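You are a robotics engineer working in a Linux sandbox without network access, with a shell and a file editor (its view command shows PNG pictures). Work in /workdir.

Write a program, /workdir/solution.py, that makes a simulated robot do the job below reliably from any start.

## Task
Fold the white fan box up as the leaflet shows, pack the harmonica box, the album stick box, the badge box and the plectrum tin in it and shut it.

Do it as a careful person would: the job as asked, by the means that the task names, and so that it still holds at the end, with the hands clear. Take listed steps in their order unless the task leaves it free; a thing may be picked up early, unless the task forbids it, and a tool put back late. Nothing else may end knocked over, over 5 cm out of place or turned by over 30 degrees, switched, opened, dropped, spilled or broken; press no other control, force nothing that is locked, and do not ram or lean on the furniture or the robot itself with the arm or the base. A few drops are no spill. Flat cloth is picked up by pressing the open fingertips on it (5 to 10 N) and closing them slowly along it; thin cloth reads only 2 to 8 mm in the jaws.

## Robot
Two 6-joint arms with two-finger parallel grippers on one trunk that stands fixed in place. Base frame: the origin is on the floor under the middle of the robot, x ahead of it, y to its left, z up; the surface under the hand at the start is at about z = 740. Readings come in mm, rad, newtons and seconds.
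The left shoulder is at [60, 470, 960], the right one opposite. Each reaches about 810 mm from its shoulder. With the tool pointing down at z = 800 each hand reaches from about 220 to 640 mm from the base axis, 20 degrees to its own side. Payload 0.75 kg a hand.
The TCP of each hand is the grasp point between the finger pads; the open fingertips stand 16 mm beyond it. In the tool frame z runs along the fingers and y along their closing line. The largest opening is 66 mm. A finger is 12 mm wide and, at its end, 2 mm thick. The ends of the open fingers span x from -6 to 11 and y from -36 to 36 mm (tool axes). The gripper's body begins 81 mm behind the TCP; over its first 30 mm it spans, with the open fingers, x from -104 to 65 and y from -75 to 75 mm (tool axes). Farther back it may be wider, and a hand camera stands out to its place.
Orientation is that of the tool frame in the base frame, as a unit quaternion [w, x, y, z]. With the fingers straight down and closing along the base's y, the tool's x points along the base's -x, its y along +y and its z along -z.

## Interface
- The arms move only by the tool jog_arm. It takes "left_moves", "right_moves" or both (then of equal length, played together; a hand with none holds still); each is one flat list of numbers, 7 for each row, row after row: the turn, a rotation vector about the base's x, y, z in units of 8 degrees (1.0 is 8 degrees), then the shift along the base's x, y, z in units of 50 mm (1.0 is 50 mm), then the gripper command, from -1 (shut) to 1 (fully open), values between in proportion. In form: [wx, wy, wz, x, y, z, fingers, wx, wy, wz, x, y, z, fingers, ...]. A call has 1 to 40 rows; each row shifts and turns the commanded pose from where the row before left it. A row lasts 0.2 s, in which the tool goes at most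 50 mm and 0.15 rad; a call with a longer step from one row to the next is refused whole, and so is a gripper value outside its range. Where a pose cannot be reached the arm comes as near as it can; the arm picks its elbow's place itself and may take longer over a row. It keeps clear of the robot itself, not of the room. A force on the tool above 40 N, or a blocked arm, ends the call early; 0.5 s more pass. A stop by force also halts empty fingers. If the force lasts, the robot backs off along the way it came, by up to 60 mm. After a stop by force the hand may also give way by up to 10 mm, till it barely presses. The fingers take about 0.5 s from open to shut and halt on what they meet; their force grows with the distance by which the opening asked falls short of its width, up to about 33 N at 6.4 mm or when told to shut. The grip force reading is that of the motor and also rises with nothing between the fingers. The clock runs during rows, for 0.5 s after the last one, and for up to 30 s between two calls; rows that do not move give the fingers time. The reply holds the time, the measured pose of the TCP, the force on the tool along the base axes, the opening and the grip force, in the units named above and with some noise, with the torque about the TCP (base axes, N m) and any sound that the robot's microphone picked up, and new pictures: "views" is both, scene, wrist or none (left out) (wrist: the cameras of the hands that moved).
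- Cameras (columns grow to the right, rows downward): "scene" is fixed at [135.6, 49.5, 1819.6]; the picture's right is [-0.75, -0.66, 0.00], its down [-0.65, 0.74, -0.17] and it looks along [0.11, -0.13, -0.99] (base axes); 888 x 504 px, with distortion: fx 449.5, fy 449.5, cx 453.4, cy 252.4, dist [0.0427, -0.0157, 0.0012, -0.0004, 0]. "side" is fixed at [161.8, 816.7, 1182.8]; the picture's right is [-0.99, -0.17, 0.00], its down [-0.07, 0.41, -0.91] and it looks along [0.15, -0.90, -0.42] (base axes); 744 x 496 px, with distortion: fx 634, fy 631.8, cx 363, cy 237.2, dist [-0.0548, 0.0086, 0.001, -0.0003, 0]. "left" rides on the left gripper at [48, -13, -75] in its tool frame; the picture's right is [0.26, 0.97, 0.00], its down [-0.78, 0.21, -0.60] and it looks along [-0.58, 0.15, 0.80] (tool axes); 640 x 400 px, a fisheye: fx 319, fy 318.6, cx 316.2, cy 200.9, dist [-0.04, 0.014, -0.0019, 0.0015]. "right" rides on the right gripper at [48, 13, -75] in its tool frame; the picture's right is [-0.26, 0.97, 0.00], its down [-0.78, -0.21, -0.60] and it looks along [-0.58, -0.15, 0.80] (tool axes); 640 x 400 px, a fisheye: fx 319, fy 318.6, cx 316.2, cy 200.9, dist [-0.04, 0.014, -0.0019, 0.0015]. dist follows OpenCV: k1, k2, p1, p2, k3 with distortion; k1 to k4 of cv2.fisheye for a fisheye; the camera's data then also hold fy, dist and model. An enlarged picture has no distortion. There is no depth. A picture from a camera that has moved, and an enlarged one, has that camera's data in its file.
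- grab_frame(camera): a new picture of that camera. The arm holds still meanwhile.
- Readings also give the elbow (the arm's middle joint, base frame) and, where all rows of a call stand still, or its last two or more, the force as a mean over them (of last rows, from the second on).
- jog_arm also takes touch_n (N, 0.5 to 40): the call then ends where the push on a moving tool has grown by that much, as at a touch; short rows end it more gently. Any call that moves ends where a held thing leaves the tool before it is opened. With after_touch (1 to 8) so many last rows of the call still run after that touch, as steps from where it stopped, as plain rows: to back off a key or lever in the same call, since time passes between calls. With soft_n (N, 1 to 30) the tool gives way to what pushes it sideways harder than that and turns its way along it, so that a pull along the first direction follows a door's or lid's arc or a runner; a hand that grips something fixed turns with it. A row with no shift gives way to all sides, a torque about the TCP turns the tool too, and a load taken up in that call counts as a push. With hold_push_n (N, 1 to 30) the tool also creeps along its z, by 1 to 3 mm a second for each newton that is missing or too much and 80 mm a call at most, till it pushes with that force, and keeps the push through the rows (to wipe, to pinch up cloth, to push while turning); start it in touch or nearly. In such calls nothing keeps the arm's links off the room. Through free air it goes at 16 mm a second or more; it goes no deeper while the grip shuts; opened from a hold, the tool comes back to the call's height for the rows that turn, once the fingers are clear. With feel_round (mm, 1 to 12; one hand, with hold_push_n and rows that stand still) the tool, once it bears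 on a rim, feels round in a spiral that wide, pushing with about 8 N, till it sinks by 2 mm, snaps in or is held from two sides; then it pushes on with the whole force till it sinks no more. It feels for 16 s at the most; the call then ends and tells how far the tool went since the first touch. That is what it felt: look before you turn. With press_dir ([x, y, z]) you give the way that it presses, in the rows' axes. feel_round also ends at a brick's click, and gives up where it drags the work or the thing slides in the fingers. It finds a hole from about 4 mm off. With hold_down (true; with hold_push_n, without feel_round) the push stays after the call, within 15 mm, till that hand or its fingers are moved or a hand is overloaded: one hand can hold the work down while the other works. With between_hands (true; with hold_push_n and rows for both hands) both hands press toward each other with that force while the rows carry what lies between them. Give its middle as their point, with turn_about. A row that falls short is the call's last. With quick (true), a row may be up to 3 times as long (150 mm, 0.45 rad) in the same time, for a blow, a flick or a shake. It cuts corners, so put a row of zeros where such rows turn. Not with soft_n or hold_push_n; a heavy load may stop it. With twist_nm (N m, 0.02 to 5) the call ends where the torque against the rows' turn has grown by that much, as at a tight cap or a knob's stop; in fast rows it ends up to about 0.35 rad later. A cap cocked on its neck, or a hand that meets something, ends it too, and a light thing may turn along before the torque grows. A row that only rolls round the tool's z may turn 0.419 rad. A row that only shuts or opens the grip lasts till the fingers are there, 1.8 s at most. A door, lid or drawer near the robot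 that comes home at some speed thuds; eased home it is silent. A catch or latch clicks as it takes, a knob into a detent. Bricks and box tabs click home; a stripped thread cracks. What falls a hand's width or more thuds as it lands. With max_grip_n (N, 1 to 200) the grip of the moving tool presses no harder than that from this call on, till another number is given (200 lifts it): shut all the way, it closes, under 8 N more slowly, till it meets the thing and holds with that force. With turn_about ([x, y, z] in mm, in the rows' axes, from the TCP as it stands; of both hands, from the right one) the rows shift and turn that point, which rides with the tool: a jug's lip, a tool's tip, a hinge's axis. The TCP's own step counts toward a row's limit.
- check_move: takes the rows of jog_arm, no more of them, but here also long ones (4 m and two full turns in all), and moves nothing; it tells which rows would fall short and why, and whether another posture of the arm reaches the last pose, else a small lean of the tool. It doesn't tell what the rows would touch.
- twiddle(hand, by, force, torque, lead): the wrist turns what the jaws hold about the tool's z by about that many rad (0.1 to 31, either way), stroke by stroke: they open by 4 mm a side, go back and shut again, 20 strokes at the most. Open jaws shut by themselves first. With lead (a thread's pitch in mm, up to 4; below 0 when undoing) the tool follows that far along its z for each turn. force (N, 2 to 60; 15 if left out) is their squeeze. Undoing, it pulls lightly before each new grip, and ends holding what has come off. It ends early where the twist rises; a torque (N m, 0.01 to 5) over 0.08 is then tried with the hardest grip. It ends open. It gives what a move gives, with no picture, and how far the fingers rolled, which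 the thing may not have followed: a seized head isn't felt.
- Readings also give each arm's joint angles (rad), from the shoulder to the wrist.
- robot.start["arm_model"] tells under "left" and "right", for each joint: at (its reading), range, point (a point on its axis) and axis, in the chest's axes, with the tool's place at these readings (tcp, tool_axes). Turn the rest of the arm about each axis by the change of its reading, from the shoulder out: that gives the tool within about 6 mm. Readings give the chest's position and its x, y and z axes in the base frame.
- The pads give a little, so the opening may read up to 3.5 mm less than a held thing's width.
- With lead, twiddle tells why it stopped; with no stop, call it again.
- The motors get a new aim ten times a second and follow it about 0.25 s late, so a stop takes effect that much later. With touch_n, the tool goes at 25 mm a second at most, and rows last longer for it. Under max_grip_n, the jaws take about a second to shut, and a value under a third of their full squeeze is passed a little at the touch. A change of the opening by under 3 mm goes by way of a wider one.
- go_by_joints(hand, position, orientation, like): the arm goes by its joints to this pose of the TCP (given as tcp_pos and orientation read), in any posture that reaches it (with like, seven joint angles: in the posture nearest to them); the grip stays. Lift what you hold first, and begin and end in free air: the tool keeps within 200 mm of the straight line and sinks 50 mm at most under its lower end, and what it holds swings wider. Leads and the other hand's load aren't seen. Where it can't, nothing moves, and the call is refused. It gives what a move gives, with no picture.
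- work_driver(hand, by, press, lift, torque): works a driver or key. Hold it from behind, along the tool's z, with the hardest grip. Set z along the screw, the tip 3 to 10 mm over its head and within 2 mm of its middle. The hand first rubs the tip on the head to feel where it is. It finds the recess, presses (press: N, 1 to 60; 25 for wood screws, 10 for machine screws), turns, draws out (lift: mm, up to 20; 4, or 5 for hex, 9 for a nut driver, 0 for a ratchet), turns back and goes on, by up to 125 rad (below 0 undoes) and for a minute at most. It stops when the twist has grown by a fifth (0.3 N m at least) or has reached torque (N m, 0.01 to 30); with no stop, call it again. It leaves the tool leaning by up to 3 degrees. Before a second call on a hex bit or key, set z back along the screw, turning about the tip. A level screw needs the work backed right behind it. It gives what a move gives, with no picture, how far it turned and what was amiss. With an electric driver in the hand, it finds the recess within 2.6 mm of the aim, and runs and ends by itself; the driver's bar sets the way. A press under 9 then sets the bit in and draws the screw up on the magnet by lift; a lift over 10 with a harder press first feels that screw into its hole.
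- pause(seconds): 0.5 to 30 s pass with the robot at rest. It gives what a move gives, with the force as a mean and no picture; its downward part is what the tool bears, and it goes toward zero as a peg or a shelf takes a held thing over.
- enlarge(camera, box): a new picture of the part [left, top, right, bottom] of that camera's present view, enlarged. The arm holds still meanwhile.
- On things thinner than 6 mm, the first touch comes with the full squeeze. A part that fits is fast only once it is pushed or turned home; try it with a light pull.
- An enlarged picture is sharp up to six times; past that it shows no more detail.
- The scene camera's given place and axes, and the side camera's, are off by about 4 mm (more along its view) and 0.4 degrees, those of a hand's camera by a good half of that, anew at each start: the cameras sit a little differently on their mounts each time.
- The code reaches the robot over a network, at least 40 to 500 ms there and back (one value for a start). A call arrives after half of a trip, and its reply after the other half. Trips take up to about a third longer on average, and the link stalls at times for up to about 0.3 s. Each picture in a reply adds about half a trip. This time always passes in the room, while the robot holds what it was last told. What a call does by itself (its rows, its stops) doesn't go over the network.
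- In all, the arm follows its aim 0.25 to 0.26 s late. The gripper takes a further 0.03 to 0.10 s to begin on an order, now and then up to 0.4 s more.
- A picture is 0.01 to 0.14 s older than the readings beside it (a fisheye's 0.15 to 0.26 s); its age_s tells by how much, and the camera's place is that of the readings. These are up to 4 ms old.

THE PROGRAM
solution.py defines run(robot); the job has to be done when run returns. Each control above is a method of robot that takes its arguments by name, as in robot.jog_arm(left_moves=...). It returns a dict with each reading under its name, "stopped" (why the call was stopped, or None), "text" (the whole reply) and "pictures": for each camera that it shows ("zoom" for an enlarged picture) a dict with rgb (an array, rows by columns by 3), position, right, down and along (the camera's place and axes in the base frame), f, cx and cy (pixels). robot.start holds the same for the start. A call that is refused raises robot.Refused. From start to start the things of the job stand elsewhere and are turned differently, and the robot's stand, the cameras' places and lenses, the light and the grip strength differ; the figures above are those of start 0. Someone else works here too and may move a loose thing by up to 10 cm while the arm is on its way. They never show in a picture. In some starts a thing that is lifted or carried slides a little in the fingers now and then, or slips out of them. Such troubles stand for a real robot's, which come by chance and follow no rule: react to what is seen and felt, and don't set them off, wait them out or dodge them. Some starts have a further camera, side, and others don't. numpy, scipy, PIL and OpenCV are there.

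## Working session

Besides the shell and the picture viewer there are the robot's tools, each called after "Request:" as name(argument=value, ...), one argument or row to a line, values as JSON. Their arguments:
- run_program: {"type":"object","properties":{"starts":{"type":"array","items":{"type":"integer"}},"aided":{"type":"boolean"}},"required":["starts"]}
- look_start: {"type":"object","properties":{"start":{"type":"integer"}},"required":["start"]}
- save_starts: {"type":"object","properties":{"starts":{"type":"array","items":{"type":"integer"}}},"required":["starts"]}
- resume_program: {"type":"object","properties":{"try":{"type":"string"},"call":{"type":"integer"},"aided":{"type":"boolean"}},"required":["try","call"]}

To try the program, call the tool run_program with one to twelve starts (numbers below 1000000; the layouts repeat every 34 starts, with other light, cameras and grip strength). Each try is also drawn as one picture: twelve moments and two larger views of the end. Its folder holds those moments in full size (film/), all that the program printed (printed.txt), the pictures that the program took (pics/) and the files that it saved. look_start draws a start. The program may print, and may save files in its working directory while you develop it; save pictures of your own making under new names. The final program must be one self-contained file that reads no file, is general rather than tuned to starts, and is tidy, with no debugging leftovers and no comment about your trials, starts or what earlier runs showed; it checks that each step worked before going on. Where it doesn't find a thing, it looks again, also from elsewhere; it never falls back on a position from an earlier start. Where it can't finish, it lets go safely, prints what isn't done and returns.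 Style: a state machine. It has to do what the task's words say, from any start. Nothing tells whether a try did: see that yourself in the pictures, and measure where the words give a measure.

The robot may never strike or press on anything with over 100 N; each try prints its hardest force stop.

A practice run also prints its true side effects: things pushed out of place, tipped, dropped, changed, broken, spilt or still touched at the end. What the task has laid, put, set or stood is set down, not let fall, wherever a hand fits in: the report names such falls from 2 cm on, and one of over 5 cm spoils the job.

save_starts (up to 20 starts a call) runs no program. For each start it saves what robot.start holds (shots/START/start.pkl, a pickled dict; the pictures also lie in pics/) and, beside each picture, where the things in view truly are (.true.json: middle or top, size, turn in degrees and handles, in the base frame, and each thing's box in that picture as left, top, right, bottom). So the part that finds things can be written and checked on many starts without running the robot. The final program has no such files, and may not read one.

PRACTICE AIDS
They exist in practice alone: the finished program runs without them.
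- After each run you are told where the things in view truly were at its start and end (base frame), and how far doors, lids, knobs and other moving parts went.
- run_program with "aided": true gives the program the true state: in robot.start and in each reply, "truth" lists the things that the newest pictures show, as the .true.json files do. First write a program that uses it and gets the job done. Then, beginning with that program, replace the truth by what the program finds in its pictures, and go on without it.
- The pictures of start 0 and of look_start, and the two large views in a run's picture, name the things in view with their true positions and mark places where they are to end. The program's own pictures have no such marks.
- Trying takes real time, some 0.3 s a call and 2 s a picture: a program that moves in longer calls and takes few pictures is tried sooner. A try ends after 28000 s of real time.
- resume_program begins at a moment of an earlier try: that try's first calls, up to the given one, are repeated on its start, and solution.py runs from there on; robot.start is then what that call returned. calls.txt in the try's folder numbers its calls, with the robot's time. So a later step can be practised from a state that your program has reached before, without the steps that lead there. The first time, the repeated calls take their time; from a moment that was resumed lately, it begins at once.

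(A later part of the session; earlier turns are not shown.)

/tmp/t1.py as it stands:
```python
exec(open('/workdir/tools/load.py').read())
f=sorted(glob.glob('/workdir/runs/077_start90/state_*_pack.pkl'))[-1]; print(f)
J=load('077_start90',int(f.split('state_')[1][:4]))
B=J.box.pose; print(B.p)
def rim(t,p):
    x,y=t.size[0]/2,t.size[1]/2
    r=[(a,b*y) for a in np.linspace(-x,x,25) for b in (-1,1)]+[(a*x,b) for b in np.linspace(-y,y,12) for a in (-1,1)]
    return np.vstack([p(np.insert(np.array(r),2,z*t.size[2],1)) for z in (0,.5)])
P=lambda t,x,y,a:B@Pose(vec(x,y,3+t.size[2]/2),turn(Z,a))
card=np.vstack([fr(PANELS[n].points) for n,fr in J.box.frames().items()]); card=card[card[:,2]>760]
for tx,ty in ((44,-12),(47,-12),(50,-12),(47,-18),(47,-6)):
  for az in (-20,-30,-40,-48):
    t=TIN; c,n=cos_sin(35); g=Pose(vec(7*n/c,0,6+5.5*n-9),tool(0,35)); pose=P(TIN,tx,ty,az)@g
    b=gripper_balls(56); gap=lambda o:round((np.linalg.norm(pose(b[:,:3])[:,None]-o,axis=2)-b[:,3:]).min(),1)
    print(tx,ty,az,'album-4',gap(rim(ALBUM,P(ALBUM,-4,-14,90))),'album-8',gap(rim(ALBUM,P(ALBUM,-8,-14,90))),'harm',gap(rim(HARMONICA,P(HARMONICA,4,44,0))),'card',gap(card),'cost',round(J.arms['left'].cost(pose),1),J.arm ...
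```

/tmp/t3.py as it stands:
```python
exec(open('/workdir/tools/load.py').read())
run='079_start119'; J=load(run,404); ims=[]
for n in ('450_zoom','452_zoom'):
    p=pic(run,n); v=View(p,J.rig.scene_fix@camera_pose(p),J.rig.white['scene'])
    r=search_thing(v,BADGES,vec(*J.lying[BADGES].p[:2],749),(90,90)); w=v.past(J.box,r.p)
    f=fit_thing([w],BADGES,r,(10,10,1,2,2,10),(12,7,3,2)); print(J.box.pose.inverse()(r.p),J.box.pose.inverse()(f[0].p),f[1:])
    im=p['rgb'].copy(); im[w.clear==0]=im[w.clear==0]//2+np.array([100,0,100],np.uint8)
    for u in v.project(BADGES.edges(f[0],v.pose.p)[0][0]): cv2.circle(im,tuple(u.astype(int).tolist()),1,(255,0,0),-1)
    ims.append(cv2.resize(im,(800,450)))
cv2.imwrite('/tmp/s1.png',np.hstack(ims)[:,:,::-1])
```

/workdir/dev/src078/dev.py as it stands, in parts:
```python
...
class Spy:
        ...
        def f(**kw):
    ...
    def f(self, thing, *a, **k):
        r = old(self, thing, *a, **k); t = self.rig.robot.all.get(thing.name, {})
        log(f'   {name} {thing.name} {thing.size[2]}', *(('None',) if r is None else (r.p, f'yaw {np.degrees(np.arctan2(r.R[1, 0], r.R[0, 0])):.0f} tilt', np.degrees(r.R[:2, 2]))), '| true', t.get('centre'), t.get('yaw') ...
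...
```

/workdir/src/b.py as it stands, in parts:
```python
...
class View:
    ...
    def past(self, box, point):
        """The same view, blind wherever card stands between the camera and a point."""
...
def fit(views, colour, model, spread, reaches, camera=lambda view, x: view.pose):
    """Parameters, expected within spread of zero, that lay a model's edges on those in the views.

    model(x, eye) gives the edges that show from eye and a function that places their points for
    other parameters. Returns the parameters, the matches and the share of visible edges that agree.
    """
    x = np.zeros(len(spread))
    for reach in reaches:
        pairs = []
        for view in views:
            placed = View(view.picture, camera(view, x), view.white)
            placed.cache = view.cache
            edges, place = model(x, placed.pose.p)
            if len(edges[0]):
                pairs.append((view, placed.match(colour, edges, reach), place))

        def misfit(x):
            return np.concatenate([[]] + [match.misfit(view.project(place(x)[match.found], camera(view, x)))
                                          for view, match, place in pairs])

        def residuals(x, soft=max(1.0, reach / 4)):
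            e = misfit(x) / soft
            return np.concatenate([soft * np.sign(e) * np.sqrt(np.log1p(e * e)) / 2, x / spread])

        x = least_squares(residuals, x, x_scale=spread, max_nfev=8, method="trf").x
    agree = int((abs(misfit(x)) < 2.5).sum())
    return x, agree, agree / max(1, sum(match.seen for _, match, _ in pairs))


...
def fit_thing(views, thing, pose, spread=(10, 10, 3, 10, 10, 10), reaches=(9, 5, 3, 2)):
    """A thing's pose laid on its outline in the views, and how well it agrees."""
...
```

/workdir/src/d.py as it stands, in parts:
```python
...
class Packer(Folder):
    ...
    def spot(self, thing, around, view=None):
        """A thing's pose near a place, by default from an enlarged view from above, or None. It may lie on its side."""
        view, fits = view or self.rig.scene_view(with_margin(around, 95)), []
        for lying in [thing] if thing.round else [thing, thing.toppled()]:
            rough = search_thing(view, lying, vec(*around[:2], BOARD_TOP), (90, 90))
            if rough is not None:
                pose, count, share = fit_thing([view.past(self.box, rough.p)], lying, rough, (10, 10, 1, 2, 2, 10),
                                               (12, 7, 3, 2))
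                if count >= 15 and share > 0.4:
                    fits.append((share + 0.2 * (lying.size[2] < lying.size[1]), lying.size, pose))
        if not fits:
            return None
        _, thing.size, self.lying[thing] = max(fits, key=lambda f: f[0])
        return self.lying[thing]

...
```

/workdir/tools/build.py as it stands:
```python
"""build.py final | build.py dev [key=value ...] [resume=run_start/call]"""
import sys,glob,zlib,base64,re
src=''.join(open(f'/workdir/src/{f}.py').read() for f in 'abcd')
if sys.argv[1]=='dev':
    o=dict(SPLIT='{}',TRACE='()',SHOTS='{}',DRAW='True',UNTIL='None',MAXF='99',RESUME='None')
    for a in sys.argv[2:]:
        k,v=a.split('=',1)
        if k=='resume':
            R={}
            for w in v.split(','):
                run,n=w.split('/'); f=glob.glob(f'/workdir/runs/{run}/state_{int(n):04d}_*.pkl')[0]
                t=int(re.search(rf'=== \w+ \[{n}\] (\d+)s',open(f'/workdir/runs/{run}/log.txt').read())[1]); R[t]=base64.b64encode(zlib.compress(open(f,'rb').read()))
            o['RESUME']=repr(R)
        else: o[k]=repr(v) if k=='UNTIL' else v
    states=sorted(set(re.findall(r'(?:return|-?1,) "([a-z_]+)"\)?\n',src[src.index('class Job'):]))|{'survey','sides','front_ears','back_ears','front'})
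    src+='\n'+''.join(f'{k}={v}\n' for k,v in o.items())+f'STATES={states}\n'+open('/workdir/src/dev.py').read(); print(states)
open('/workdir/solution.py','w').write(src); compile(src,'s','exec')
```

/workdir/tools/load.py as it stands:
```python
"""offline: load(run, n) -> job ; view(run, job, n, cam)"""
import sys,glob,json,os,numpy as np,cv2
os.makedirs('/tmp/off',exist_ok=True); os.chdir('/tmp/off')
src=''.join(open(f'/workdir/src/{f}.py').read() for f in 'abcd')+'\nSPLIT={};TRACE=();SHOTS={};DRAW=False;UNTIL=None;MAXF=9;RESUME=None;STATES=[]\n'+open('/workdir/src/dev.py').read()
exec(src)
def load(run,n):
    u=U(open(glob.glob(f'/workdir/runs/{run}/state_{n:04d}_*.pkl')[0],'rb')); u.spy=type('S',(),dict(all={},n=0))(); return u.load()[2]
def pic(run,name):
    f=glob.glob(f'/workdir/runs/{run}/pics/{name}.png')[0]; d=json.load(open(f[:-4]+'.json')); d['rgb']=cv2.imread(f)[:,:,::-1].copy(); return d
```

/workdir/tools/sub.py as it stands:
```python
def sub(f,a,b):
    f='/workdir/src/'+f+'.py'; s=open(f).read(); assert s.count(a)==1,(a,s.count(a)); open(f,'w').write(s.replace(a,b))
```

View /tmp/s1.png

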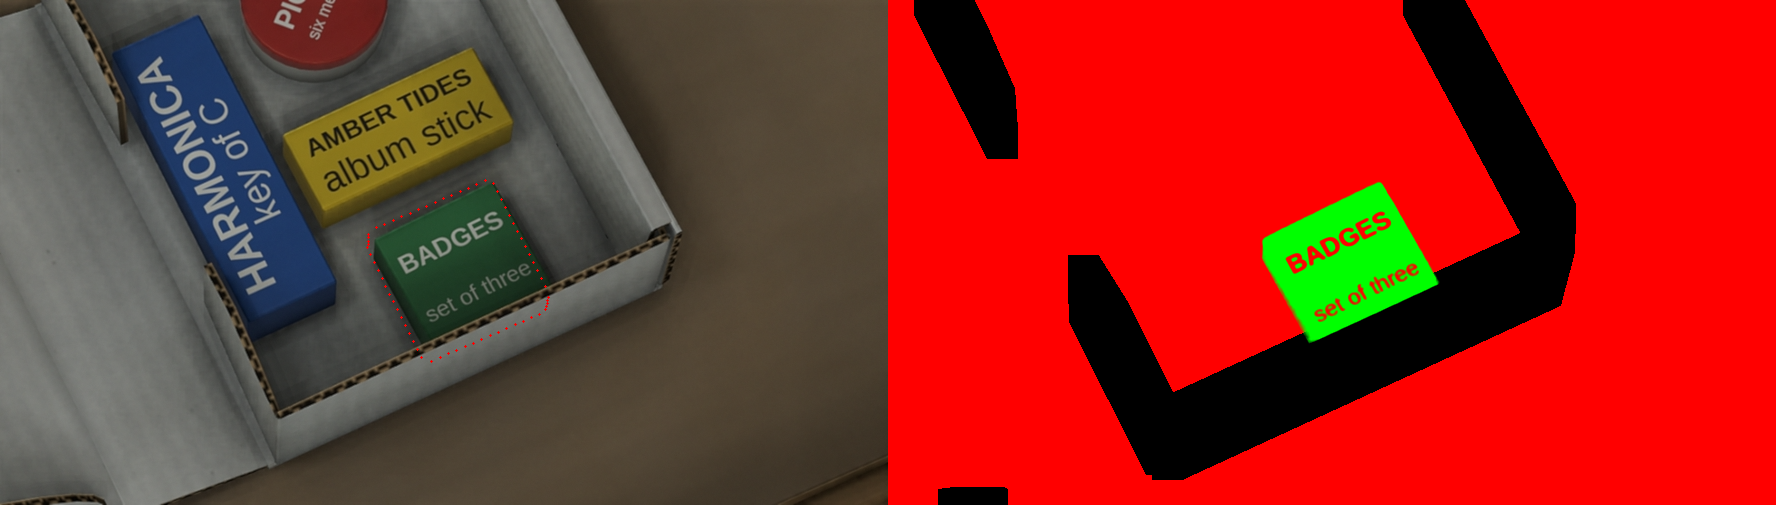

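```bash
cd /workdir; cat > /tmp/e.py <<'EOF'
exec(open('tools/sub.py').read())
sub('b','''            placed.cache = view.cache
''','''            placed.cache, placed.clear = view.cache, view.clear
''')
EOF
python3 /tmp/e.py; python3 /tmp/t3.py; python3 tools/spots.py 079 077 2>&1 | sed 's/\. / /g; s/\.\]/]/g; s/ old\[[^]]*\]//g; s/ \[[^]]*\] new/ /g'
```

```text
[-58.6 -11.    9. ] [-60.3 -12.5   8.9] (41, 1.0)
[-57.6 -10.7   9. ] [-59.9 -12.6   8.9] (41, 1.0)
36 h [1 3] a [1 2] b [1 3] p [0 2]
67 h [0 0] a [1 0] b [ 1 -0] p [-0  1]
69 h [-1  1] a [-1  1] b [-0  0] p [-1  0]
73 h [1 1] a [0 1] b [1 1] p [0 0]
81 h [2 1] a [2 1] b [6 1] p [-0  1]
86 h [1 1] a [0 1] b [1 1] p [-0  1]
88 h [1 1] a [1 1] b [1 1] p [-0  2]
89 h [1 1] a [2 1] b [1 0] p [0 2]
90 h [0 0] a [0 1] b [0 1] p [-0  1]
92 h [0 0] a [1 0] b [ 1 -0] p [0 1]
93 h [-1  1] a [-1  0] b [-0  0] p [-1  2]
105 h [1 1] a [ 1 -0] b [ 0 -0] p [-1  2]
109 h [0 1] a [0 1] b [0 1] p [0 2]
110 h [-2  1] a [-2  1] b [-2  1] p [-2  1]
115 h [0 1] a [1 1] b [0 2] p [-1  2]
116 h [0 1] a [ 0 -0] b [0 0] p [-1  1]
117 h [1 1] a [1 1] b [1 1] p [-0  1]
119 h [2 1] a [2 0] b [1 1] p [1 2]
121 h [1 1] a [1 0] b [1 1] p [-1  1]
123 h [1 1] a [-0  1] b [0 1] p [-0  1]
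125 h [-0 -0] a [-1  0] b [-0  0] p [-1  0]
```

```bash
cd /workdir; cat > /tmp/e.py <<'EOF'
exec(open('tools/sub.py').read())
sub('d','''                pose, count, share = fit_thing([view.past(self.box, rough.p)], lying, rough, (10, 10, 1, 2, 2, 10),
                                               (12, 7, 3, 2))
''','''                views = [view.past(self.box, rough.p)]
                pose, count, share = max((fit_thing(views, lying, rough, (10, 10, 1, 2, 2, 10), reaches)
                                          for reaches in ((5, 3, 2), (10, 5, 3, 2))), key=lambda f: f[1] * f[2])
''')
EOF
python3 /tmp/e.py; python3 tools/spots.py 079 077 075 073 2>&1 | sed 's/\. / /g; s/\.\]/]/g; s/ old\[[^]]*\]//g; s/ \[[^]]*\] new/ /g' | paste - - 
```

```text
34 h [2 1] a [1 1] b [1 2] p [-1  1]	37 h [1 1] a [0 0] b [1 1] p [0 1]
38 h [1 1] a [2 1] b [ 2 -0] p [1 1]	43 h [ 1 -0] a [ 1 -1] b [ 1 -0] p [-0  2]
45 h [ 0 -0] a [0 0] b [ 1 -0] p [-0  1]	48 h [0 1] a [1 1] b [0 1] p [-0  2]
50 h [ -0 -19] a [ -1 -18] b [  0 -17] p [ -0 -16]	60 h [-1  0] a [-2 -1] b [-1  0] p [-2  1]
67 h [1 2] a [0 2] b [0 2] p [0 1]	10 h [-1  1] a [-1  1] b [-1  2] p [-1  1]
16 h [0 0] a [1 0] b [ 1 -0] p [-1  2]	17 h [-0  1] a [-0  1] b [0 1] p [-1  2]
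28 h [1 2] a [1 2] b [1 1] p [1 2]	29 h [1 0] a [1 1] b [ 0 -1] p [-1  1]
36 h [ 0 -6] a [-0 -7] b [ 0 -5] p [-1 -6]	41 h [ 0 -0] a [ 0 -1] b [-0  1] p [-1  1]
44 h [2 2] a [2 2] b [2 2] p [0 1]	45 h [2 1] a [1 2] b [1 2] p [-0  1]
49 h [1 1] a [1 0] b [ 1 -0] p [1 1]	50 h [-2  0] a [-2  0] b [-1  0] p [-2  2]
36 h [1 3] a [1 2] b [1 3] p [0 2]	67 h [0 0] a [1 0] b [ 1 -0] p [-0  1]
69 h [-1  1] a [-1  1] b [-0  0] p [-1  0]	73 h [1 1] a [0 1] b [1 1] p [0 0]
81 h [2 1] a [2 1] b [1 1] p [-0  1]	86 h [1 1] a [0 1] b [1 1] p [-1  1]
88 h [1 1] a [1 1] b [1 1] p [-0  2]	89 h [1 1] a [2 1] b [1 0] p [0 2]
90 h [0 0] a [0 0] b [0 1] p [-0  1]	92 h [0 0] a [1 0] b [ 1 -0] p [0 1]
93 h [-1  1] a [-1  0] b [-0  0] p [-1  2]	105 h [1 1] a [ 1 -0] b [ 0 -0] p [-1  2]
109 h [0 1] a [0 1] b [0 1] p [0 2]	110 h [-2  1] a [-2  1] b [-2  1] p [-2  1]
115 h [0 1] a [1 1] b [0 2] p [-1  2]	116 h [0 1] a [0 1] b [0 0] p [-1  1]
117 h [1 1] a [1 1] b [1 1] p [-0  1]	119 h [2 1] a [2 1] b [1 1] p [1 2]
121 h [1 1] a [1 0] b [1 1] p [-1  1]	123 h [1 1] a [-0  1] b [0 1] p [-0  1]
125 h [-0 -0] a [-1  0] b [-0  0] p [-1  0]	
```

```bash
cd /workdir; for s in 109 110 121; do echo "-- $s"; awk '/=== roll/{f=1} /=== tuck/{exit} f' runs/079_start$s/log.txt | grep -E "===|FAULT|STOP|heard|roll_front|pinch_foot|seat_tabs|look|true" | grep -v "clamp" | sed 's/ F \[/ F[/' | cut -c1-135 | grep -v -E "=== clear|find" | head -64; done
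```

```text
-- 109
=== roll [132] 226s
[133] 232s roll_front:1119 r [   7.5 -164.7   54.3] err [ 1.5  0.8 -0.7] F[-1.1 -0.3  1.1] w 43.3 g 0.2
[134] 236s roll_front:1121 r [  7.6 -50.9  50.8] err [1.6 0.1 4.3] F[-1.8 -1.6  4.7] w 53.3 g 0.9
[140] look [394.2 -76.5] 1.8 s+=88 s-=88 fe+=88 fe-=88 be+=46 be-=40 front=89 top=70 inner=6 226/0.83 226/0.83 cpu 0.5
      true [391.0, -76.0, 750.0] 1.0 t0 wt=70 iw=5 ls=88 fw=90 lbe=44 rfe=90 lfe=93 rs=88
[141] 259s roll_front:1131 l [-93.9  26.4   9.3] err [-2.7  0.3  1.2] F[-3.6  6.1 17.1] w 15.1 g 0.0
[141] 259s roll_front:1131 r [  6.3 -55.8  24.9] err [ 0.3 -0.3  1.9] F[-1.3 -1.4  6.3] w 37.7 g 2.0
  STOP stopped in row 3 (right hand): the held thing left the tool; the commanded pose is now the measured one []
[145] 264s roll_front:1135 r [  1.6 -58.4   2.7] err [-4.4  0.1 -2.3] F[-1.4 -1.9  1.2] w 35.9 g 17.8
[146] 267s pinch_foot:1165 r [  0.5 -65.6   3.2] err [-5.5  2.9 -1.8] F[ 1.3  6.1 -3.2] w 23.8 g 27.2
[147] 270s pinch_foot:1165 r [  2.  -67.    2.5] err [-4.   1.5 -2.5] F[ 3.7  6.3 -3.2] w 23.8 g 26.8
[148] 273s pinch_foot:1165 r [  2.4 -68.    2.6] err [-3.6  0.5 -2.4] F[ 4.5  5.8 -3.6] w 23.7 g 27.7
[149] 276s pinch_foot:1165 r [  4.1 -68.5   2.3] err [-1.9  0.  -2.7] F[ 4.6  4.8 -1.7] w 24.1 g 27.8
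FAULT the inner wall does not close on the front wall
[159] look [399.8 -76.9] 1.1 s+=76 s-=57 fe+=76 fe-=87 be+=47 be-=42 front=57 top=55 inner=37 191/0.55 191/0.63 217/0.58 217/0.65 cpu 0
      true [398.0, -77.0, 750.0] 1.0 t0 lfe=81 ls=77 iw=56 wt=46 lbe=43 fw=56
=== roll [163] 294s
[164] look [399.8 -77. ] 1.1 s+=76 s-=53 fe+=77 fe-=88 be+=47 be-=43 front=57 top=54 inner=39 213/0.64 214/0.66 cpu 0.5
      true [398.0, -77.0, 750.0] 1.0 t0 lfe=81 ls=77 iw=56 wt=46 lbe=43 fw=56
[167] look [399.7 -76.9] 1.1 s+=76 s-=57 fe+=76 fe-=88 be+=48 be-=41 front=57 top=53 inner=41 184/0.56 185/0.64 cpu 0.5
      true [398.0, -77.0, 750.0] 1.0 t0 rbe=46 lbe=43 rs=77 ls=77 iw=56 fw=56 rfe=81 lfe=81
[168] 309s roll_front:1119 r [   5.5 -166.4   55.7] err [-0.5 -0.9  0.7] F[-1.9 -0.4  1.3] w 42.9 g 0.0
[169] 313s roll_front:1121 r [  7.2 -44.4  66. ] err [ 1.2  6.6 19.5] F[-9.7 -9.  21.7] w 52.4 g 0.0
[175] look [401.  -60.2] 2.9 s+=71 s-=84 fe+=88 fe-=88 be+=47 be-=41 front=79 top=65 inner=6 162/0.62 204/0.75 cpu 0.5
      true [398.0, -60.0, 750.0] 3.0 t0 iw=50 wt=38 ls=84 fw=77 lbe=44 rfe=101 lfe=87 rs=71
[176] 335s roll_front:1131 l [-93.2  13.1   9.6] err [-0.3 -1.3  1.5] F[-4.4  5.  15.8] w 18.1 g 8.0
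[176] 335s roll_front:1131 r [  9.8 -47.4  50. ] err [ 3.8  8.1 27. ] F[-13.4 -16.2  30.9] w 44.3 g 21.0
  STOP stopped in row 8 (left hand): the held thing left the tool; the commanded pose is now the measured one []
FAULT the inner wall does not go down past the ears
[189] look [407.6 -46.8] 4.2 s+=67 s-=69 fe+=56 fe-=47 be+=47 be-=44 front=55 top=56 inner=35 139/0.42 181/0.51 279/0.74 277/0.74 cpu 0
      true [405.0, -46.0, 750.0] 4.0 t0 lfe=80 ls=70 lbe=44 iw=52 wt=43 fw=55
=== roll [193] 356s
[194] look [407.5 -46.7] 4.2 s+=67 s-=69 fe+=55 fe-=51 be+=47 be-=44 front=55 top=56 inner=35 276/0.73 277/0.74 cpu 0.5
      true [405.0, -46.0, 750.0] 4.0 t0 lfe=80 ls=70 lbe=44 iw=52 wt=43 fw=55
[197] look [407.9 -47.7] 4.2 s+=67 s-=69 fe+=55 fe-=55 be+=47 be-=34 front=55 top=56 inner=36 235/0.73 236/0.73 cpu 0.4
      true [406.0, -47.0, 750.0] 4.0 t0 rbe=46 lbe=44 rs=68 ls=70 iw=52 fw=55 rfe=82
[199] look [398.2 -79.3] 0.4 s+=66 s-=68 fe+=54 fe-=54 be+=48 be-=31 front=53 top=55 inner=38 240/0.81 242/0.83 cpu 0.5
      true [396.0, -79.0, 750.0] 0.0 t0 rbe=46 lbe=44 rs=67 ls=69 iw=53 fw=54 rfe=81
[201] look [388.  -83.4] -0.2 s+=66 s-=68 fe+=54 fe-=54 be+=48 be-=31 front=53 top=54 inner=40 252/0.78 251/0.78 cpu 0.4
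      true [386.0, -83.0, 750.0] 0.0 t0 rbe=46 lbe=44 rs=67 ls=68 iw=53 fw=53 rfe=81
[203] look [391.4 -81.8] -0.0 s+=66 s-=68 fe+=54 fe-=54 be+=48 be-=31 front=53 top=43 inner=53 253/0.85 289/0.80 cpu 0.4
      true [389.0, -82.0, 750.0] 0.0 t0 rbe=46 lbe=44 rs=67 ls=68 iw=53 fw=53 rfe=81
[204] 379s roll_front:1119 r [   5.8 -165.7   53.1] err [-0.2 -0.2 -1.9] F[-1.9 -1.1  0.7] w 43.0 g 0.0
[205] 383s roll_front:1121 r [  8.4 -42.5  65.1] err [ 2.4  8.5 18.6] F[-6.8 -5.4 18.4] w 52.1 g 0.0
[211] look [389.8 -76.6] 0.9 s+=80 s-=86 fe+=88 fe-=88 be+=47 be-=31 front=87 top=55 inner=-5 196/0.79 196/0.79 cpu 0.5
      true [387.0, -76.0, 750.0] 1.0 t0 iw=50 wt=36 ls=86 fw=87 lbe=44 rfe=90 lfe=89 rs=80
  STOP stopped in row 7 (right hand): the held thing left the tool; the commanded pose is now the measured one []
[214] 406s roll_front:1131 l [-94.   24.6   9.3] err [-4.3  0.3  1.2] F[-4.3  6.1 15.8] w 14.7 g 0.0
[214] 406s roll_front:1131 r [  8.9 -56.   26.4] err [ 2.9 -0.5  3.4] F[-0.1 -1.3  4.4] w 37.4 g 1.8
  STOP stopped in row 3 (right hand): the held thing left the tool; the commanded pose is now the measured one []
[218] 411s roll_front:1135 r [  4.3 -59.    5. ] err [-1.7 -0.5 -0. ] F[-2.5 -3.2  1.1] w 30.8 g 0.3
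[219] 414s pinch_foot:1165 r [  5.9 -68.8   3.1] err [-0.1 -0.3 -1.9] F[ 4.1  2.7 -0.4] w 8.4 g 22.2
   heard: click, click
[220] 418s seat_tabs:1173 r [  0.2 -70.   10.8] err [-5.8 -2.5 -7.2] F[4.1 5.5 8.8] w 9.3 g 8.1
[227] look [397.9 -75.5] 1.0 s+=89 s-=89 fe+=83 fe-=90 be+=47 be-=44 front=88 top=92 inner=91 281/0.73 280/0.73 180/0.50 180/0.50 cpu 0
      true [395.0, -75.0, 750.0] 1.0 t0 lfe=90 ls=89 wt=80 lbe=43 fw=90 iw=99
=== lock [227] 431s
[233] look [400.8 -72.1] 1.5 s+=89 s-=89 fe+=83 fe-=90 be+=47 be-=44 front=88 top=98 inner=97 295/0.82 283/0.73 178/0.51 175/0.51 cpu 0
      true [398.0, -72.0, 750.0] 1.0 t0 lfe=90 ls=89 wt=81 lbe=43 fw=90 iw=98
-- 110
=== roll [159] 326s
[160] 332s roll_front:1119 r [   4.3 -166.4   55.1] err [-1.7 -0.9  0.1] F[-1.3 -1.   1.7] w 42.8 g 0.0
[161] 337s roll_front:1121 r [  9.5 -49.   50.8] err [3.5 2.  4.3] F[-1.8 -1.7  3.6] w 53.7 g 0.7
[167] look [405.2 -91. ] 0.8 s-=90 s+=93 fe+=87 fe-=89 be+=46 be-=57 front=89 top=57 inner=-2 186/0.80 187/0.80 cpu 0.5
      true [398.0, -90.0, 753.0] 1.0 t2 wt=72 iw=5 ls=88 fw=90 lbe=49 rfe=90 lfe=90 rs=88
[168] 361s roll_front:1131 l [-92.1  24.7   8.2] err [-3.3  0.7  0.1] F[-2.8  3.7 14.8] w 15.0 g 0.0
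[168] 361s roll_front:1131 r [  5.1 -53.4  22.6] err [-0.9  2.1 -0.4] F[-2.3 -1.2  3.4] w 38.1 g 1.1
  STOP stopped in row 3 (right hand): the held thing left the tool; the commanded pose is now the measured one []
[172] 368s roll_front:1135 r [  5.2 -57.4   4.8] err [-0.8  1.1 -0.2] F[-2.  -3.8  6.2] w 31.9 g 3.7
[173] 372s pinch_foot:1165 r [  5.6 -62.5   6.7] err [-0.4  6.   1.7] F[ 2.7  5.1 -0.2] w 23.6 g 28.7
[174] 375s pinch_foot:1165 r [  6.1 -64.    5.3] err [0.1 4.5 0.3] F[ 3.9  4.9 -0.1] w 23.4 g 28.5
[175] 378s pinch_foot:1165 r [  6.7 -65.    4.9] err [ 0.7  3.5 -0.1] F[ 4.   4.5 -1.2] w 23.5 g 26.8
[176] 381s pinch_foot:1165 r [  7.1 -66.1   4.7] err [ 1.1  2.4 -0.3] F[ 4.9  4.2 -0.9] w 22.9 g 28.9
FAULT the inner wall does not close on the front wall
[186] look [400.6 -98.4] -2.6 s-=74 s+=75 fe+=94 fe-=80 be+=47 be-=44 front=55 top=47 inner=28 84/0.27 84/0.27 223/0.77 253/0.75 cpu 0.
      true [393.0, -97.0, 751.0] -3.0 t0 lfe=83 ls=74 iw=57 wt=45 fw=54 lbe=43 rfe=82
=== roll [190] 403s
[191] look [400.5 -98.3] -2.6 s-=74 s+=75 fe+=94 fe-=85 be+=47 be-=44 front=54 top=48 inner=31 255/0.74 253/0.73 cpu 0.4
      true [393.0, -97.0, 751.0] -3.0 t0 lfe=83 ls=74 iw=57 wt=45 fw=54 lbe=43 rfe=82
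[194] look [400.5 -98.4] -2.6 s-=74 s+=75 fe+=94 fe-=87 be+=46 be-=44 front=55 top=47 inner=32 203/0.71 203/0.72 cpu 0.5
      true [392.0, -97.0, 750.0] -3.0 t0 rbe=46 lbe=43 rs=75 ls=74 iw=57 fw=54 rfe=82 lfe=83
[195] 421s roll_front:1119 r [   6.1 -166.    55.1] err [ 0.1 -0.5  0.1] F[-1.6 -0.5  1.8] w 44.0 g 0.0
  STOP stopped in row 14 (right hand): the force on the tool passed its limit at 44 N (the readings are from after the stop); the comma
[196] 424s roll_front:1121 r [ 10.8 -69.1  69. ] err [0. 0. 0.] F[ 1.4 -0.1 -0.1] w 51.2 g 0.4
FAULT stopped in row 14 (right hand): the force on the tool passed its limit at 44 N (the readings are from after the stop); the comman
[203] look [402.7 -91.8] -1.7 s-=67 s+=68 fe+=79 fe-=81 be+=47 be-=44 front=57 top=40 inner=17 109/0.39 81/0.23 238/0.74 245/0.71 cpu 0
      true [395.0, -91.0, 750.0] -2.0 t0 lfe=81 ls=67 iw=52 wt=41 fw=57 lbe=43 rfe=79
=== roll [207] 437s
[208] look [402.6 -92. ] -1.7 s-=67 s+=68 fe+=86 fe-=81 be+=47 be-=43 front=54 top=40 inner=17 207/0.77 254/0.76 cpu 0.5
      true [395.0, -91.0, 750.0] -2.0 t0 lfe=81 ls=67 iw=52 wt=41 fw=57 lbe=43 rfe=79
[211] look [402.8 -91.8] -1.7 s-=66 s+=68 fe+=96 fe-=82 be+=37 be-=44 front=54 top=40 inner=17 205/0.72 207/0.75 cpu 0.5
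      true [395.0, -91.0, 750.0] -2.0 t0 rbe=46 lbe=43 rs=68 ls=67 iw=52 fw=56 rfe=79 lfe=81
[212] 456s roll_front:1119 r [   6.1 -166.2   55.2] err [ 0.1 -0.7  0.2] F[-2.7 -0.7  1.5] w 43.2 g 0.1
[213] 460s roll_front:1121 r [  7.8 -50.2  49.8] err [1.8 0.8 3.3] F[-1.7 -3.2  4.5] w 53.8 g 0.1
[219] look [399. -88.] -1.0 s-=86 s+=88 fe+=88 fe-=89 be+=37 be-=44 front=87 top=65 inner=4 116/0.68 115/0.65 cpu 0.4
      true [391.0, -87.0, 758.0] -1.0 t7 wt=35 iw=65 fw=86 ls=92 rfe=89 lbe=43 lfe=90 rs=80
  STOP stopped in row 7 (right hand): the held thing left the tool; the commanded pose is now the measured one []
[222] 485s roll_front:1131 l [-91.8  24.5   6.6] err [-4.3 -0.7 -1.5] F[-3.4  3.2 12.6] w 16.0 g 1.1
[222] 485s roll_front:1131 r [  4.1 -54.5  21.6] err [-1.9  1.  -1.4] F[-1.5 -0.9  0.4] w 37.9 g 0.6
[223] 488s roll_front:1135 r [  3.8 -57.8   5.7] err [-2.2  0.7  0.7] F[-3.2 -3.5  5.7] w 31.0 g 0.0
[224] 491s pinch_foot:1165 r [  3.4 -60.9   6.8] err [-2.6  7.6  1.8] F[ 3.6  6.6 -0.8] w 23.2 g 25.7
[225] 494s pinch_foot:1165 r [  3.7 -62.4   6.4] err [-2.3  6.1  1.4] F[ 2.1  5.8 -0.2] w 22.4 g 27.2
[226] 497s pinch_foot:1165 r [  4.7 -63.4   4.9] err [-1.3  5.1 -0.1] F[ 2.7  5.2 -0.7] w 22.6 g 29.2
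[227] 500s pinch_foot:1165 r [  5.7 -64.5   5.2] err [-0.3  4.   0.2] F[ 3.2  5.7 -1.4] w 22.5 g 28.4
FAULT the inner wall does not close on the front wall
[237] look [395.4 -90.9] -2.2 s-=75 s+=76 fe+=90 fe-=90 be+=38 be-=44 front=56 top=38 inner=18 121/0.35 89/0.29 237/0.70 237/0.70 cpu 0
      true [387.0, -90.0, 751.0] -2.0 t0 lfe=83 ls=75 iw=59 wt=44 fw=54 lbe=43 rfe=82
=== roll [241] 521s
[242] look [395.5 -90.9] -2.2 s-=75 s+=76 fe+=90 fe-=90 be+=47 be-=43 front=57 top=36 inner=15 213/0.80 255/0.74 cpu 0.3
      true [387.0, -90.0, 751.0] -2.0 t0 lfe=83 ls=75 iw=59 wt=44 fw=54 lbe=43 rfe=82
[245] look [395.2 -90.6] -2.2 s-=75 s+=76 fe+=90 fe-=95 be+=33 be-=43 front=52 top=40 inner=15 201/0.74 201/0.74 cpu 0.4
      true [387.0, -89.0, 750.0] -2.0 t0 rbe=47 lbe=43 rs=76 ls=75 iw=59 fw=54 rfe=82 lfe=83
[247] look [406.5 -98. ] -1.2 s-=74 s+=75 fe+=87 fe-=95 be+=23 be-=43 front=49 top=49 inner=15 222/0.83 156/0.76 cpu 0.3
      true [399.0, -97.0, 750.0] -1.0 t0 rbe=47 lbe=43 rs=75 ls=75 iw=59 fw=54 rfe=82 lfe=83
[248] 543s roll_front:1119 r [   4.3 -166.3   53.6] err [-1.7 -0.8 -1.4] F[-1.9 -0.1  1. ] w 42.9 g 0.0
[249] 547s roll_front:1121 r [ 10.5 -51.4  48.9] err [ 4.5 -0.4  2.4] F[-0.8 -1.2  2.5] w 53.6 g 1.6
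[255] look [402.7 -91.7] -0.9 s-=90 s+=88 fe+=88 fe-=90 be+=23 be-=43 front=81 top=72 inner=11 145/0.73 141/0.78 cpu 0.4
      true [396.0, -91.0, 755.0] 0.0 t4 iw=64 wt=34 ls=90 fw=81 lbe=43 rfe=88 lfe=89 rs=80
  STOP stopped in row 7 (right hand): the held thing left the tool; the commanded pose is now the measured one []
[258] 572s roll_front:1131 l [-90.9  22.    7.3] err [-3.3 -0.3 -0.8] F[-4.3  3.7 13.5] w 15.5 g 0.1
[258] 572s roll_front:1131 r [  7.9 -53.6  24.5] err [1.9 1.9 1.5] F[ 0.  -0.8  1. ] w 37.8 g 0.1
[259] 575s roll_front:1135 r [  4.8 -57.7   5.4] err [-1.2  0.8  0.4] F[-3.3 -3.2  3.8] w 30.7 g 0.1
[260] 578s pinch_foot:1165 r [  4.7 -59.9   7.5] err [-1.3  8.6  2.5] F[ 3.1  6.8 -2. ] w 22.4 g 28.0
[261] 582s pinch_foot:1165 r [  4.5 -61.4   7.2] err [-1.5  7.1  2.2] F[ 2.1  4.9 -0.6] w 22.5 g 29.1
-- 121
=== roll [209] 404s
[210] 410s roll_front:1119 r [   5.1 -164.8   54.2] err [-0.9  0.7 -0.8] F[-0.1  0.5  1.5] w 43.0 g 0.0
[211] 414s roll_front:1121 r [  8.5 -50.7  52.4] err [2.5 0.3 5.9] F[-2.3 -1.8  2.6] w 53.1 g 0.2
[217] look [404.4 -92.6] 2.0 s-=89 s+=85 fe+=88 fe-=88 be+=50 be-=62 front=89 top=67 inner=4 230/0.86 230/0.86 cpu 0.5
      true [402.0, -88.0, 750.0] 2.0 t0 wt=66 iw=5 ls=88 fw=89 lbe=52 rfe=96 lfe=90 rs=85
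[218] 438s roll_front:1131 l [-91.7  23.5  10.4] err [-2.7 -0.2  2.3] F[-4.6  5.4 16.6] w 14.7 g 0.1
[218] 438s roll_front:1131 r [  8.1 -54.5  25.9] err [2.1 1.  2.9] F[-1.2 -1.7  3.8] w 40.5 g 0.8
  STOP stopped in row 3 (right hand): the held thing left the tool; the commanded pose is now the measured one []
  STOP stopped (right hand): the held thing left the tool; the commanded pose is now the measured one []
  STOP stopped (right hand): the held thing left the tool; the commanded pose is now the measured one []
  STOP stopped (right hand): the held thing left the tool; the commanded pose is now the measured one []
[224] 446s roll_front:1135 r [  9.6 -57.3  12.9] err [3.6 1.2 7.9] F[-2.9 -2.2  2.6] w 31.2 g 1.9
[225] 449s pinch_foot:1165 r [ 10.4 -65.3  14.4] err [4.4 3.2 9.4] F[ 1.6  4.8 -0.5] w 12.0 g 19.7
[226] 453s seat_tabs:1173 r [  8.8 -67.5  25.6] err [ 2.8 -0.   7.6] F[ 2.5  2.8 18.5] w 9.7 g 12.1
[233] look [404.2 -93.1] 2.4 s-=88 s+=88 fe+=81 fe-=90 be+=50 be-=46 front=88 top=93 inner=92 290/0.75 297/0.77 177/0.46 176/0.45 cpu 0
      true [402.0, -89.0, 751.0] 3.0 t0 ls=88 lfe=90 wt=70 iw=109 fw=90 lbe=45
=== lock [233] 467s
[239] 489s seat_tabs:1173 r [ -0.5 -72.1  15.2] err [-6.5 -4.6 -2.8] F[-2.3 -2.  21.4] w 9.4 g 15.0
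FAULT the tabs have not clicked into their slots
[249] look [411.1 -95.4] 2.8 s-=88 s+=88 fe+=81 fe-=90 be+=50 be-=46 front=88 top=92 inner=92 286/0.75 295/0.77 193/0.54 161/0.47 cpu 0
      true [409.0, -91.0, 750.0] 3.0 t0 ls=88 lfe=90 wt=70 lbe=45 iw=108 fw=90
=== roll [253] 509s
[254] look [411.  -95.4] 2.8 s-=89 s+=88 fe+=81 fe-=90 be+=50 be-=46 front=88 top=89 inner=89 288/0.68 281/0.68 cpu 0.4
      true [409.0, -91.0, 750.0] 3.0 t0 ls=88 lfe=90 wt=70 lbe=45 iw=108 fw=90
[257] look [411.1 -95.4] 2.8 s-=88 s+=89 fe+=81 fe-=90 be+=50 be-=47 front=88 top=94 inner=93 245/0.75 234/0.65 cpu 0.4
      true [409.0, -91.0, 750.0] 3.0 t0 rbe=49 lbe=45 rs=88 ls=88 iw=108 fw=90 wt=70 rfe=90
[258] 526s roll_front:1119 r [   5.7 -166.2   55. ] err [-0.3 -0.7  0. ] F[ 1.2 -0.3  1.2] w 42.9 g 0.1
[259] 531s roll_front:1121 r [  6.4 -50.4  45.4] err [ 0.4  0.6 -1.1] F[-1.5  0.  -2. ] w 52.9 g 0.0
[265] look [406.2 -79.4] 4.5 s-=90 s+=82 fe+=85 fe-=88 be+=50 be-=46 front=68 top=77 inner=14 208/0.81 189/0.74 cpu 0.4
      true [404.0, -75.0, 750.0] 5.0 t0 iw=57 wt=47 ls=90 fw=67 rfe=85 lbe=45 lfe=88 rs=82
[266] 553s roll_front:1131 l [-89.8  14.7  10.3] err [-2.5  0.5  2.3] F[-4.   4.7 15.7] w 14.9 g 0.0
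[266] 553s roll_front:1131 r [  4.  -54.5  21.4] err [-2.   1.  -1.6] F[-2.1 -0.4  1.4] w 37.6 g 0.6
[267] 556s roll_front:1135 r [  3.2 -57.5   3.6] err [-2.8  1.  -1.4] F[-2.1 -2.3  2.6] w 31.6 g 0.1
[268] 559s pinch_foot:1165 r [  5.2 -66.7   3.8] err [-0.8  1.8 -1.2] F[ 3.9  3.8 -0.5] w 8.5 g 13.9
   heard: click, click
[269] 563s seat_tabs:1173 r [  1.3 -68.4   9.7] err [-4.7 -0.9 -8.3] F[ 2.8  3.3 13.5] w 9.2 g 9.7
[276] look [411.3 -79.2] 4.5 s-=90 s+=89 fe+=90 fe-=90 be+=50 be-=46 front=88 top=93 inner=92 250/0.66 283/0.73 190/0.53 146/0.40 cpu 0
      true [409.0, -75.0, 751.0] 5.0 t0 ls=90 lfe=90 wt=84 lbe=45 fw=90 iw=96
=== lock [276] 578s
[282] look [411.6 -78.7] 4.5 s-=90 s+=89 fe+=90 fe-=90 be+=50 be-=46 front=88 top=91 inner=91 280/0.73 280/0.73 147/0.40 148/0.40 cpu 0
      true [409.0, -74.0, 750.0] 5.0 t0 ls=90 lfe=90 wt=85 lbe=45 fw=90 iw=94
```

```bash
cd /workdir; awk 'length>120{print FILENAME": "FNR}' src/[a-d].py; python3 tools/build.py final; python3 -m pyflakes solution.py 2>/dev/null; mkdir -p dev/src080; cp src/*.py dev/src080/
```

```text
(no output)
```

Request:
run_program(
  starts=[209,214,215,220,222,224,226,228,229,230,231,232],
)

```text
start 209: the program ran to its end; ended at 667 s after 346 calls; force stops 0; side effects: none; picture: runs/080_start209/film.png
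truly, at the start (base frame, mm): white fan box middle [362.0, -79.0, 750.0], turned 0.0 degrees; harmonica box middle [460.0, 323.0, 760.0], turned 176.0 degrees; white fan box inside top [362.0, -77.0, 752.0], turned 0.0 degrees; album stick box middle [418.0, -374.0, 758.0], turned -84.0 degrees; badge box middle [479.0, -387.0, 758.0], turned -78.0 degrees; plectrum tin middle [297.0, 362.0, 758.0], turned -168.0 degrees; white fan box lid middle [362.0, 110.0, 750.0], turned to 0.0 degrees (shut 90.0, open 0.0); white fan box back wall middle [362.0, 18.0, 750.0], turned to -0.0 degrees (shut 90.0, open 0.0); white fan box left lid wing middle [258.0, 114.0, 750.0], turned to 0.0 degrees (shut 90.0, open 0.0); white fan box lid flap middle [362.0, 198.0, 750.0], turned to 0.0 degrees (shut 90.0, open 0.0); white fan box right lid wing middle [466.0, 114.0, 750.0], turned to 0.0 degrees (shut 90.0, open 0.0); white fan box left back ear middle [248.0, 18.0, 750.0], turned to 0.0 degrees (shut 90.0, open 0.0); packing project board middle [347.0, -20.0, 744.0], turned -90.0 degrees; white fan box front wall middle [362.0, -176.0, 750.0], turned to -0.0 degrees (shut 90.0, open 0.0); white fan box wall top middle [362.0, -205.0, 750.0], turned to -0.0 degrees (shut 90.0, open 0.0); white fan box left front ear middle [247.0, -176.0, 750.0], turned to -0.0 degrees (shut 90.0, open 0.0)
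truly, at the end (base frame, mm): white fan box middle [402.0, -81.0, 750.0], turned 0.0 degrees; harmonica box middle [406.0, -33.0, 763.0], turned -179.0 degrees; white fan box inside top [402.0, -79.0, 752.0], turned 0.0 degrees; album stick box middle [393.0, -93.0, 761.0], turned 90.0 degrees; badge box middle [349.0, -93.0, 761.0], turned -90.0 degrees; plectrum tin middle [454.0, -100.0, 761.0], turned 76.0 degrees; white fan box left front ear middle [342.0, -149.0, 776.0], turned to 89.6 degrees (shut 90.0, open 0.0); white fan box left side middle [313.0, -81.0, 776.0], turned to 89.3 degrees (shut 90.0, open 0.0); white fan box left lid wing middle [317.0, -77.0, 782.0], turned to 89.5 degrees (shut 90.0, open 0.0); white fan box wall top middle [402.0, -149.0, 802.0], turned to 86.9 degrees (shut 90.0, open 0.0); white fan box front wall middle [402.0, -153.0, 776.0], turned to 89.4 degrees (shut 90.0, open 0.0); white fan box lid flap middle [402.0, -141.0, 779.0], turned to 86.8 degrees (shut 90.0, open 0.0); white fan box inner wall middle [402.0, -145.0, 777.0], turned to 92.3 degrees (shut 90.0, open 0.0); white fan box left back ear middle [341.0, -13.0, 776.0], turned to 89.5 degrees (shut 90.0, open 0.0); white fan box lid middle [402.0, -74.0, 801.0], turned to 92.9 degrees (shut 90.0, open 0.0); packing project board middle [346.0, -20.0, 744.0], turned -90.0 degrees
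truly, parts that move: white fan box lid turns from 90 (shut) to 0 (open) degrees: 0 at the start, -1 to 92.9 on the way, 92.9 at the end; white fan box back wall turns from 90 (shut) to 0 (open) degrees: -0 at the start, -0.3 to 90.6 on the way, 87.1 at the end; white fan box left lid wing turns from 90 (shut) to 0 (open) degrees: 0 at the start, 0 to 172 on the way, 89.5 at the end; white fan box lid flap turns from 90 (shut) to 0 (open) degrees: 0 at the start, 0 to 117.7 on the way, 86.8 at the end; white fan box right lid wing turns from 90 (shut) to 0 (open) degrees: 0 at the start, 0 to 172 on the way, 93.6 at the end; white fan box left back ear turns from 90 (shut) to 0 (open) degrees: 0 at the start, -1.1 to 172 on the way, 89.5 at the end; white fan box front wall turns from 90 (shut) to 0 (open) degrees: -0 at the start, -0 to 99.2 on the way, 89.4 at the end; white fan box wall top turns from 90 (shut) to 0 (open) degrees: -0 at the start, -0 to 98.4 on the way, 86.9 at the end
The box is folded, packed and shut.

start 214: the program ran to its end; ended at 707 s after 339 calls; force stops 0; side effects: none; picture: runs/080_start214/film.png
truly, at the start (base frame, mm): white fan box middle [412.0, -79.0, 750.0], turned 0.0 degrees; harmonica box middle [516.0, 343.0, 760.0], turned 159.0 degrees; white fan box inside top [412.0, -77.0, 752.0], turned 0.0 degrees; album stick box middle [450.0, -363.0, 758.0], turned 125.0 degrees; badge box middle [258.0, -253.0, 758.0], turned 36.0 degrees; plectrum tin middle [316.0, 269.0, 758.0], turned 77.0 degrees; white fan box front wall middle [412.0, -176.0, 750.0], turned to -0.0 degrees (shut 90.0, open 0.0); white fan box wall top middle [412.0, -205.0, 750.0], turned to -0.0 degrees (shut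 90.0, open 0.0); white fan box inner wall middle [412.0, -233.0, 750.0], turned to -0.0 degrees (shut 90.0, open 0.0); white fan box left front ear middle [297.0, -176.0, 750.0], turned to -0.0 degrees (shut 90.0, open 0.0); white fan box left side middle [297.0, -79.0, 750.0], turned to 0.0 degrees (shut 90.0, open 0.0); white fan box right front ear middle [526.0, -176.0, 750.0], turned to -0.0 degrees (shut 90.0, open 0.0); packing project board middle [397.0, -20.0, 744.0], turned -90.0 degrees; white fan box right side middle [527.0, -79.0, 750.0], turned to 0.0 degrees (shut 90.0, open 0.0); white fan box back wall middle [412.0, 18.0, 750.0], turned to -0.0 degrees (shut 90.0, open 0.0); white fan box left back ear middle [298.0, 18.0, 750.0], turned to 0.0 degrees (shut 90.0, open 0.0)
truly, at the end (base frame, mm): white fan box middle [403.0, -78.0, 750.0], turned 0.0 degrees; harmonica box middle [410.0, -28.0, 763.0], turned -179.0 degrees; white fan box inside top [403.0, -76.0, 752.0], turned 0.0 degrees; album stick box middle [394.0, -91.0, 761.0], turned -91.0 degrees; badge box middle [349.0, -91.0, 761.0], turned 1.0 degrees; plectrum tin middle [458.0, -95.0, 761.0], turned 169.0 degrees; white fan box left front ear middle [343.0, -147.0, 776.0], turned to 89.6 degrees (shut 90.0, open 0.0); white fan box left side middle [313.0, -79.0, 776.0], turned to 89.3 degrees (shut 90.0, open 0.0); white fan box left lid wing middle [318.0, -74.0, 782.0], turned to 89.4 degrees (shut 90.0, open 0.0); white fan box wall top middle [403.0, -147.0, 802.0], turned to 85.8 degrees (shut 90.0, open 0.0); white fan box front wall middle [403.0, -150.0, 776.0], turned to 89.5 degrees (shut 90.0, open 0.0); white fan box lid flap middle [403.0, -138.0, 780.0], turned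 to 87.2 degrees (shut 90.0, open 0.0); white fan box inner wall middle [403.0, -143.0, 777.0], turned to 93.4 degrees (shut 90.0, open 0.0); white fan box left back ear middle [342.0, -10.0, 776.0], turned to 89.6 degrees (shut 90.0, open 0.0); white fan box lid middle [403.0, -71.0, 801.0], turned to 92.4 degrees (shut 90.0, open 0.0); white fan box right front ear middle [463.0, -146.0, 776.0], turned to 89.6 degrees (shut 90.0, open 0.0)
truly, parts that move: white fan box front wall turns from 90 (shut) to 0 (open) degrees: -0 at the start, -0 to 101.3 on the way, 89.5 at the end; white fan box wall top turns from 90 (shut) to 0 (open) degrees: -0 at the start, -0 to 97.5 on the way, 85.8 at the end; white fan box inner wall turns from 90 (shut) to 0 (open) degrees: -0 at the start, -0.7 to 108.4 on the way, 93.4 at the end; white fan box left front ear turns from 90 (shut) to 0 (open) degrees: -0 at the start, -0.8 to 138.3 on the way, 89.6 at the end; white fan box left side turns from 90 (shut) to 0 (open) degrees: 0 at the start, 0 to 90.1 on the way, 89.3 at the end; white fan box right front ear turns from 90 (shut) to 0 (open) degrees: -0 at the start, -0 to 138.5 on the way, 89.6 at the end; white fan box right side turns from 90 (shut) to 0 (open) degrees: 0 at the start, 0 to 90.1 on the way, 89.2 at the end; white fan box back wall turns from 90 (shut) to 0 (open) degrees: -0 at the start, -0.3 to 90.5 on the way, 87.2 at the end
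The box is folded, packed and shut.

start 215: the program ran to its end; ended at 728 s after 396 calls; force stops 0; side effects: none; picture: runs/080_start215/film.png
truly, at the start (base frame, mm): white fan box middle [362.0, -129.0, 750.0], turned 0.0 degrees; harmonica box middle [463.0, 232.0, 760.0], turned -79.0 degrees; white fan box inside top [362.0, -127.0, 752.0], turned 0.0 degrees; album stick box middle [466.0, -382.0, 758.0], turned 31.0 degrees; badge box middle [334.0, -435.0, 758.0], turned -24.0 degrees; plectrum tin middle [259.0, 216.0, 758.0], turned -91.0 degrees; white fan box inner wall middle [362.0, -283.0, 750.0], turned to -0.0 degrees (shut 90.0, open 0.0); white fan box right front ear middle [477.0, -226.0, 750.0], turned to -0.0 degrees (shut 90.0, open 0.0); white fan box wall top middle [362.0, -255.0, 750.0], turned to -0.0 degrees (shut 90.0, open 0.0); white patch plug middle [479.0, -511.0, 747.0], turned 109.0 degrees; white fan box lid middle [362.0, 61.0, 750.0], turned to 0.0 degrees (shut 90.0, open 0.0); white fan box front wall middle [362.0, -226.0, 750.0], turned to -0.0 degrees (shut 90.0, open 0.0); white fan box left lid wing middle [258.0, 64.0, 750.0], turned to 0.0 degrees (shut 90.0, open 0.0); white fan box lid flap middle [362.0, 148.0, 750.0], turned to 0.0 degrees (shut 90.0, open 0.0); white fan box back wall middle [362.0, -31.0, 750.0], turned to -0.0 degrees (shut 90.0, open 0.0); white fan box right lid wing middle [466.0, 64.0, 750.0], turned to 0.0 degrees (shut 90.0, open 0.0)
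truly, at the end (base frame, mm): white fan box middle [394.0, -99.0, 750.0], turned 1.0 degrees; harmonica box middle [397.0, -54.0, 763.0], turned 1.0 degrees; white fan box inside top [394.0, -97.0, 752.0], turned 1.0 degrees; album stick box middle [387.0, -114.0, 761.0], turned 91.0 degrees; badge box middle [339.0, -112.0, 761.0], turned 1.0 degrees; plectrum tin middle [444.0, -117.0, 761.0], turned 143.0 degrees; white fan box left side middle [304.0, -100.0, 776.0], turned to 89.3 degrees (shut 90.0, open 0.0); white fan box left front ear middle [335.0, -168.0, 776.0], turned to 89.6 degrees (shut 90.0, open 0.0); white fan box left lid wing middle [309.0, -96.0, 782.0], turned to 89.9 degrees (shut 90.0, open 0.0); white fan box wall top middle [395.0, -167.0, 802.0], turned to 85.8 degrees (shut 90.0, open 0.0); white fan box front wall middle [395.0, -170.0, 776.0], turned to 89.5 degrees (shut 90.0, open 0.0); white fan box lid flap middle [395.0, -159.0, 780.0], turned to 87.0 degrees (shut 90.0, open 0.0); white fan box inner wall middle [395.0, -163.0, 777.0], turned to 93.4 degrees (shut 90.0, open 0.0); white fan box left back ear middle [332.0, -31.0, 776.0], turned to 89.6 degrees (shut 90.0, open 0.0); white fan box lid middle [394.0, -92.0, 801.0], turned to 92.7 degrees (shut 90.0, open 0.0); packing project board middle [346.0, -70.0, 744.0], turned -90.0 degrees
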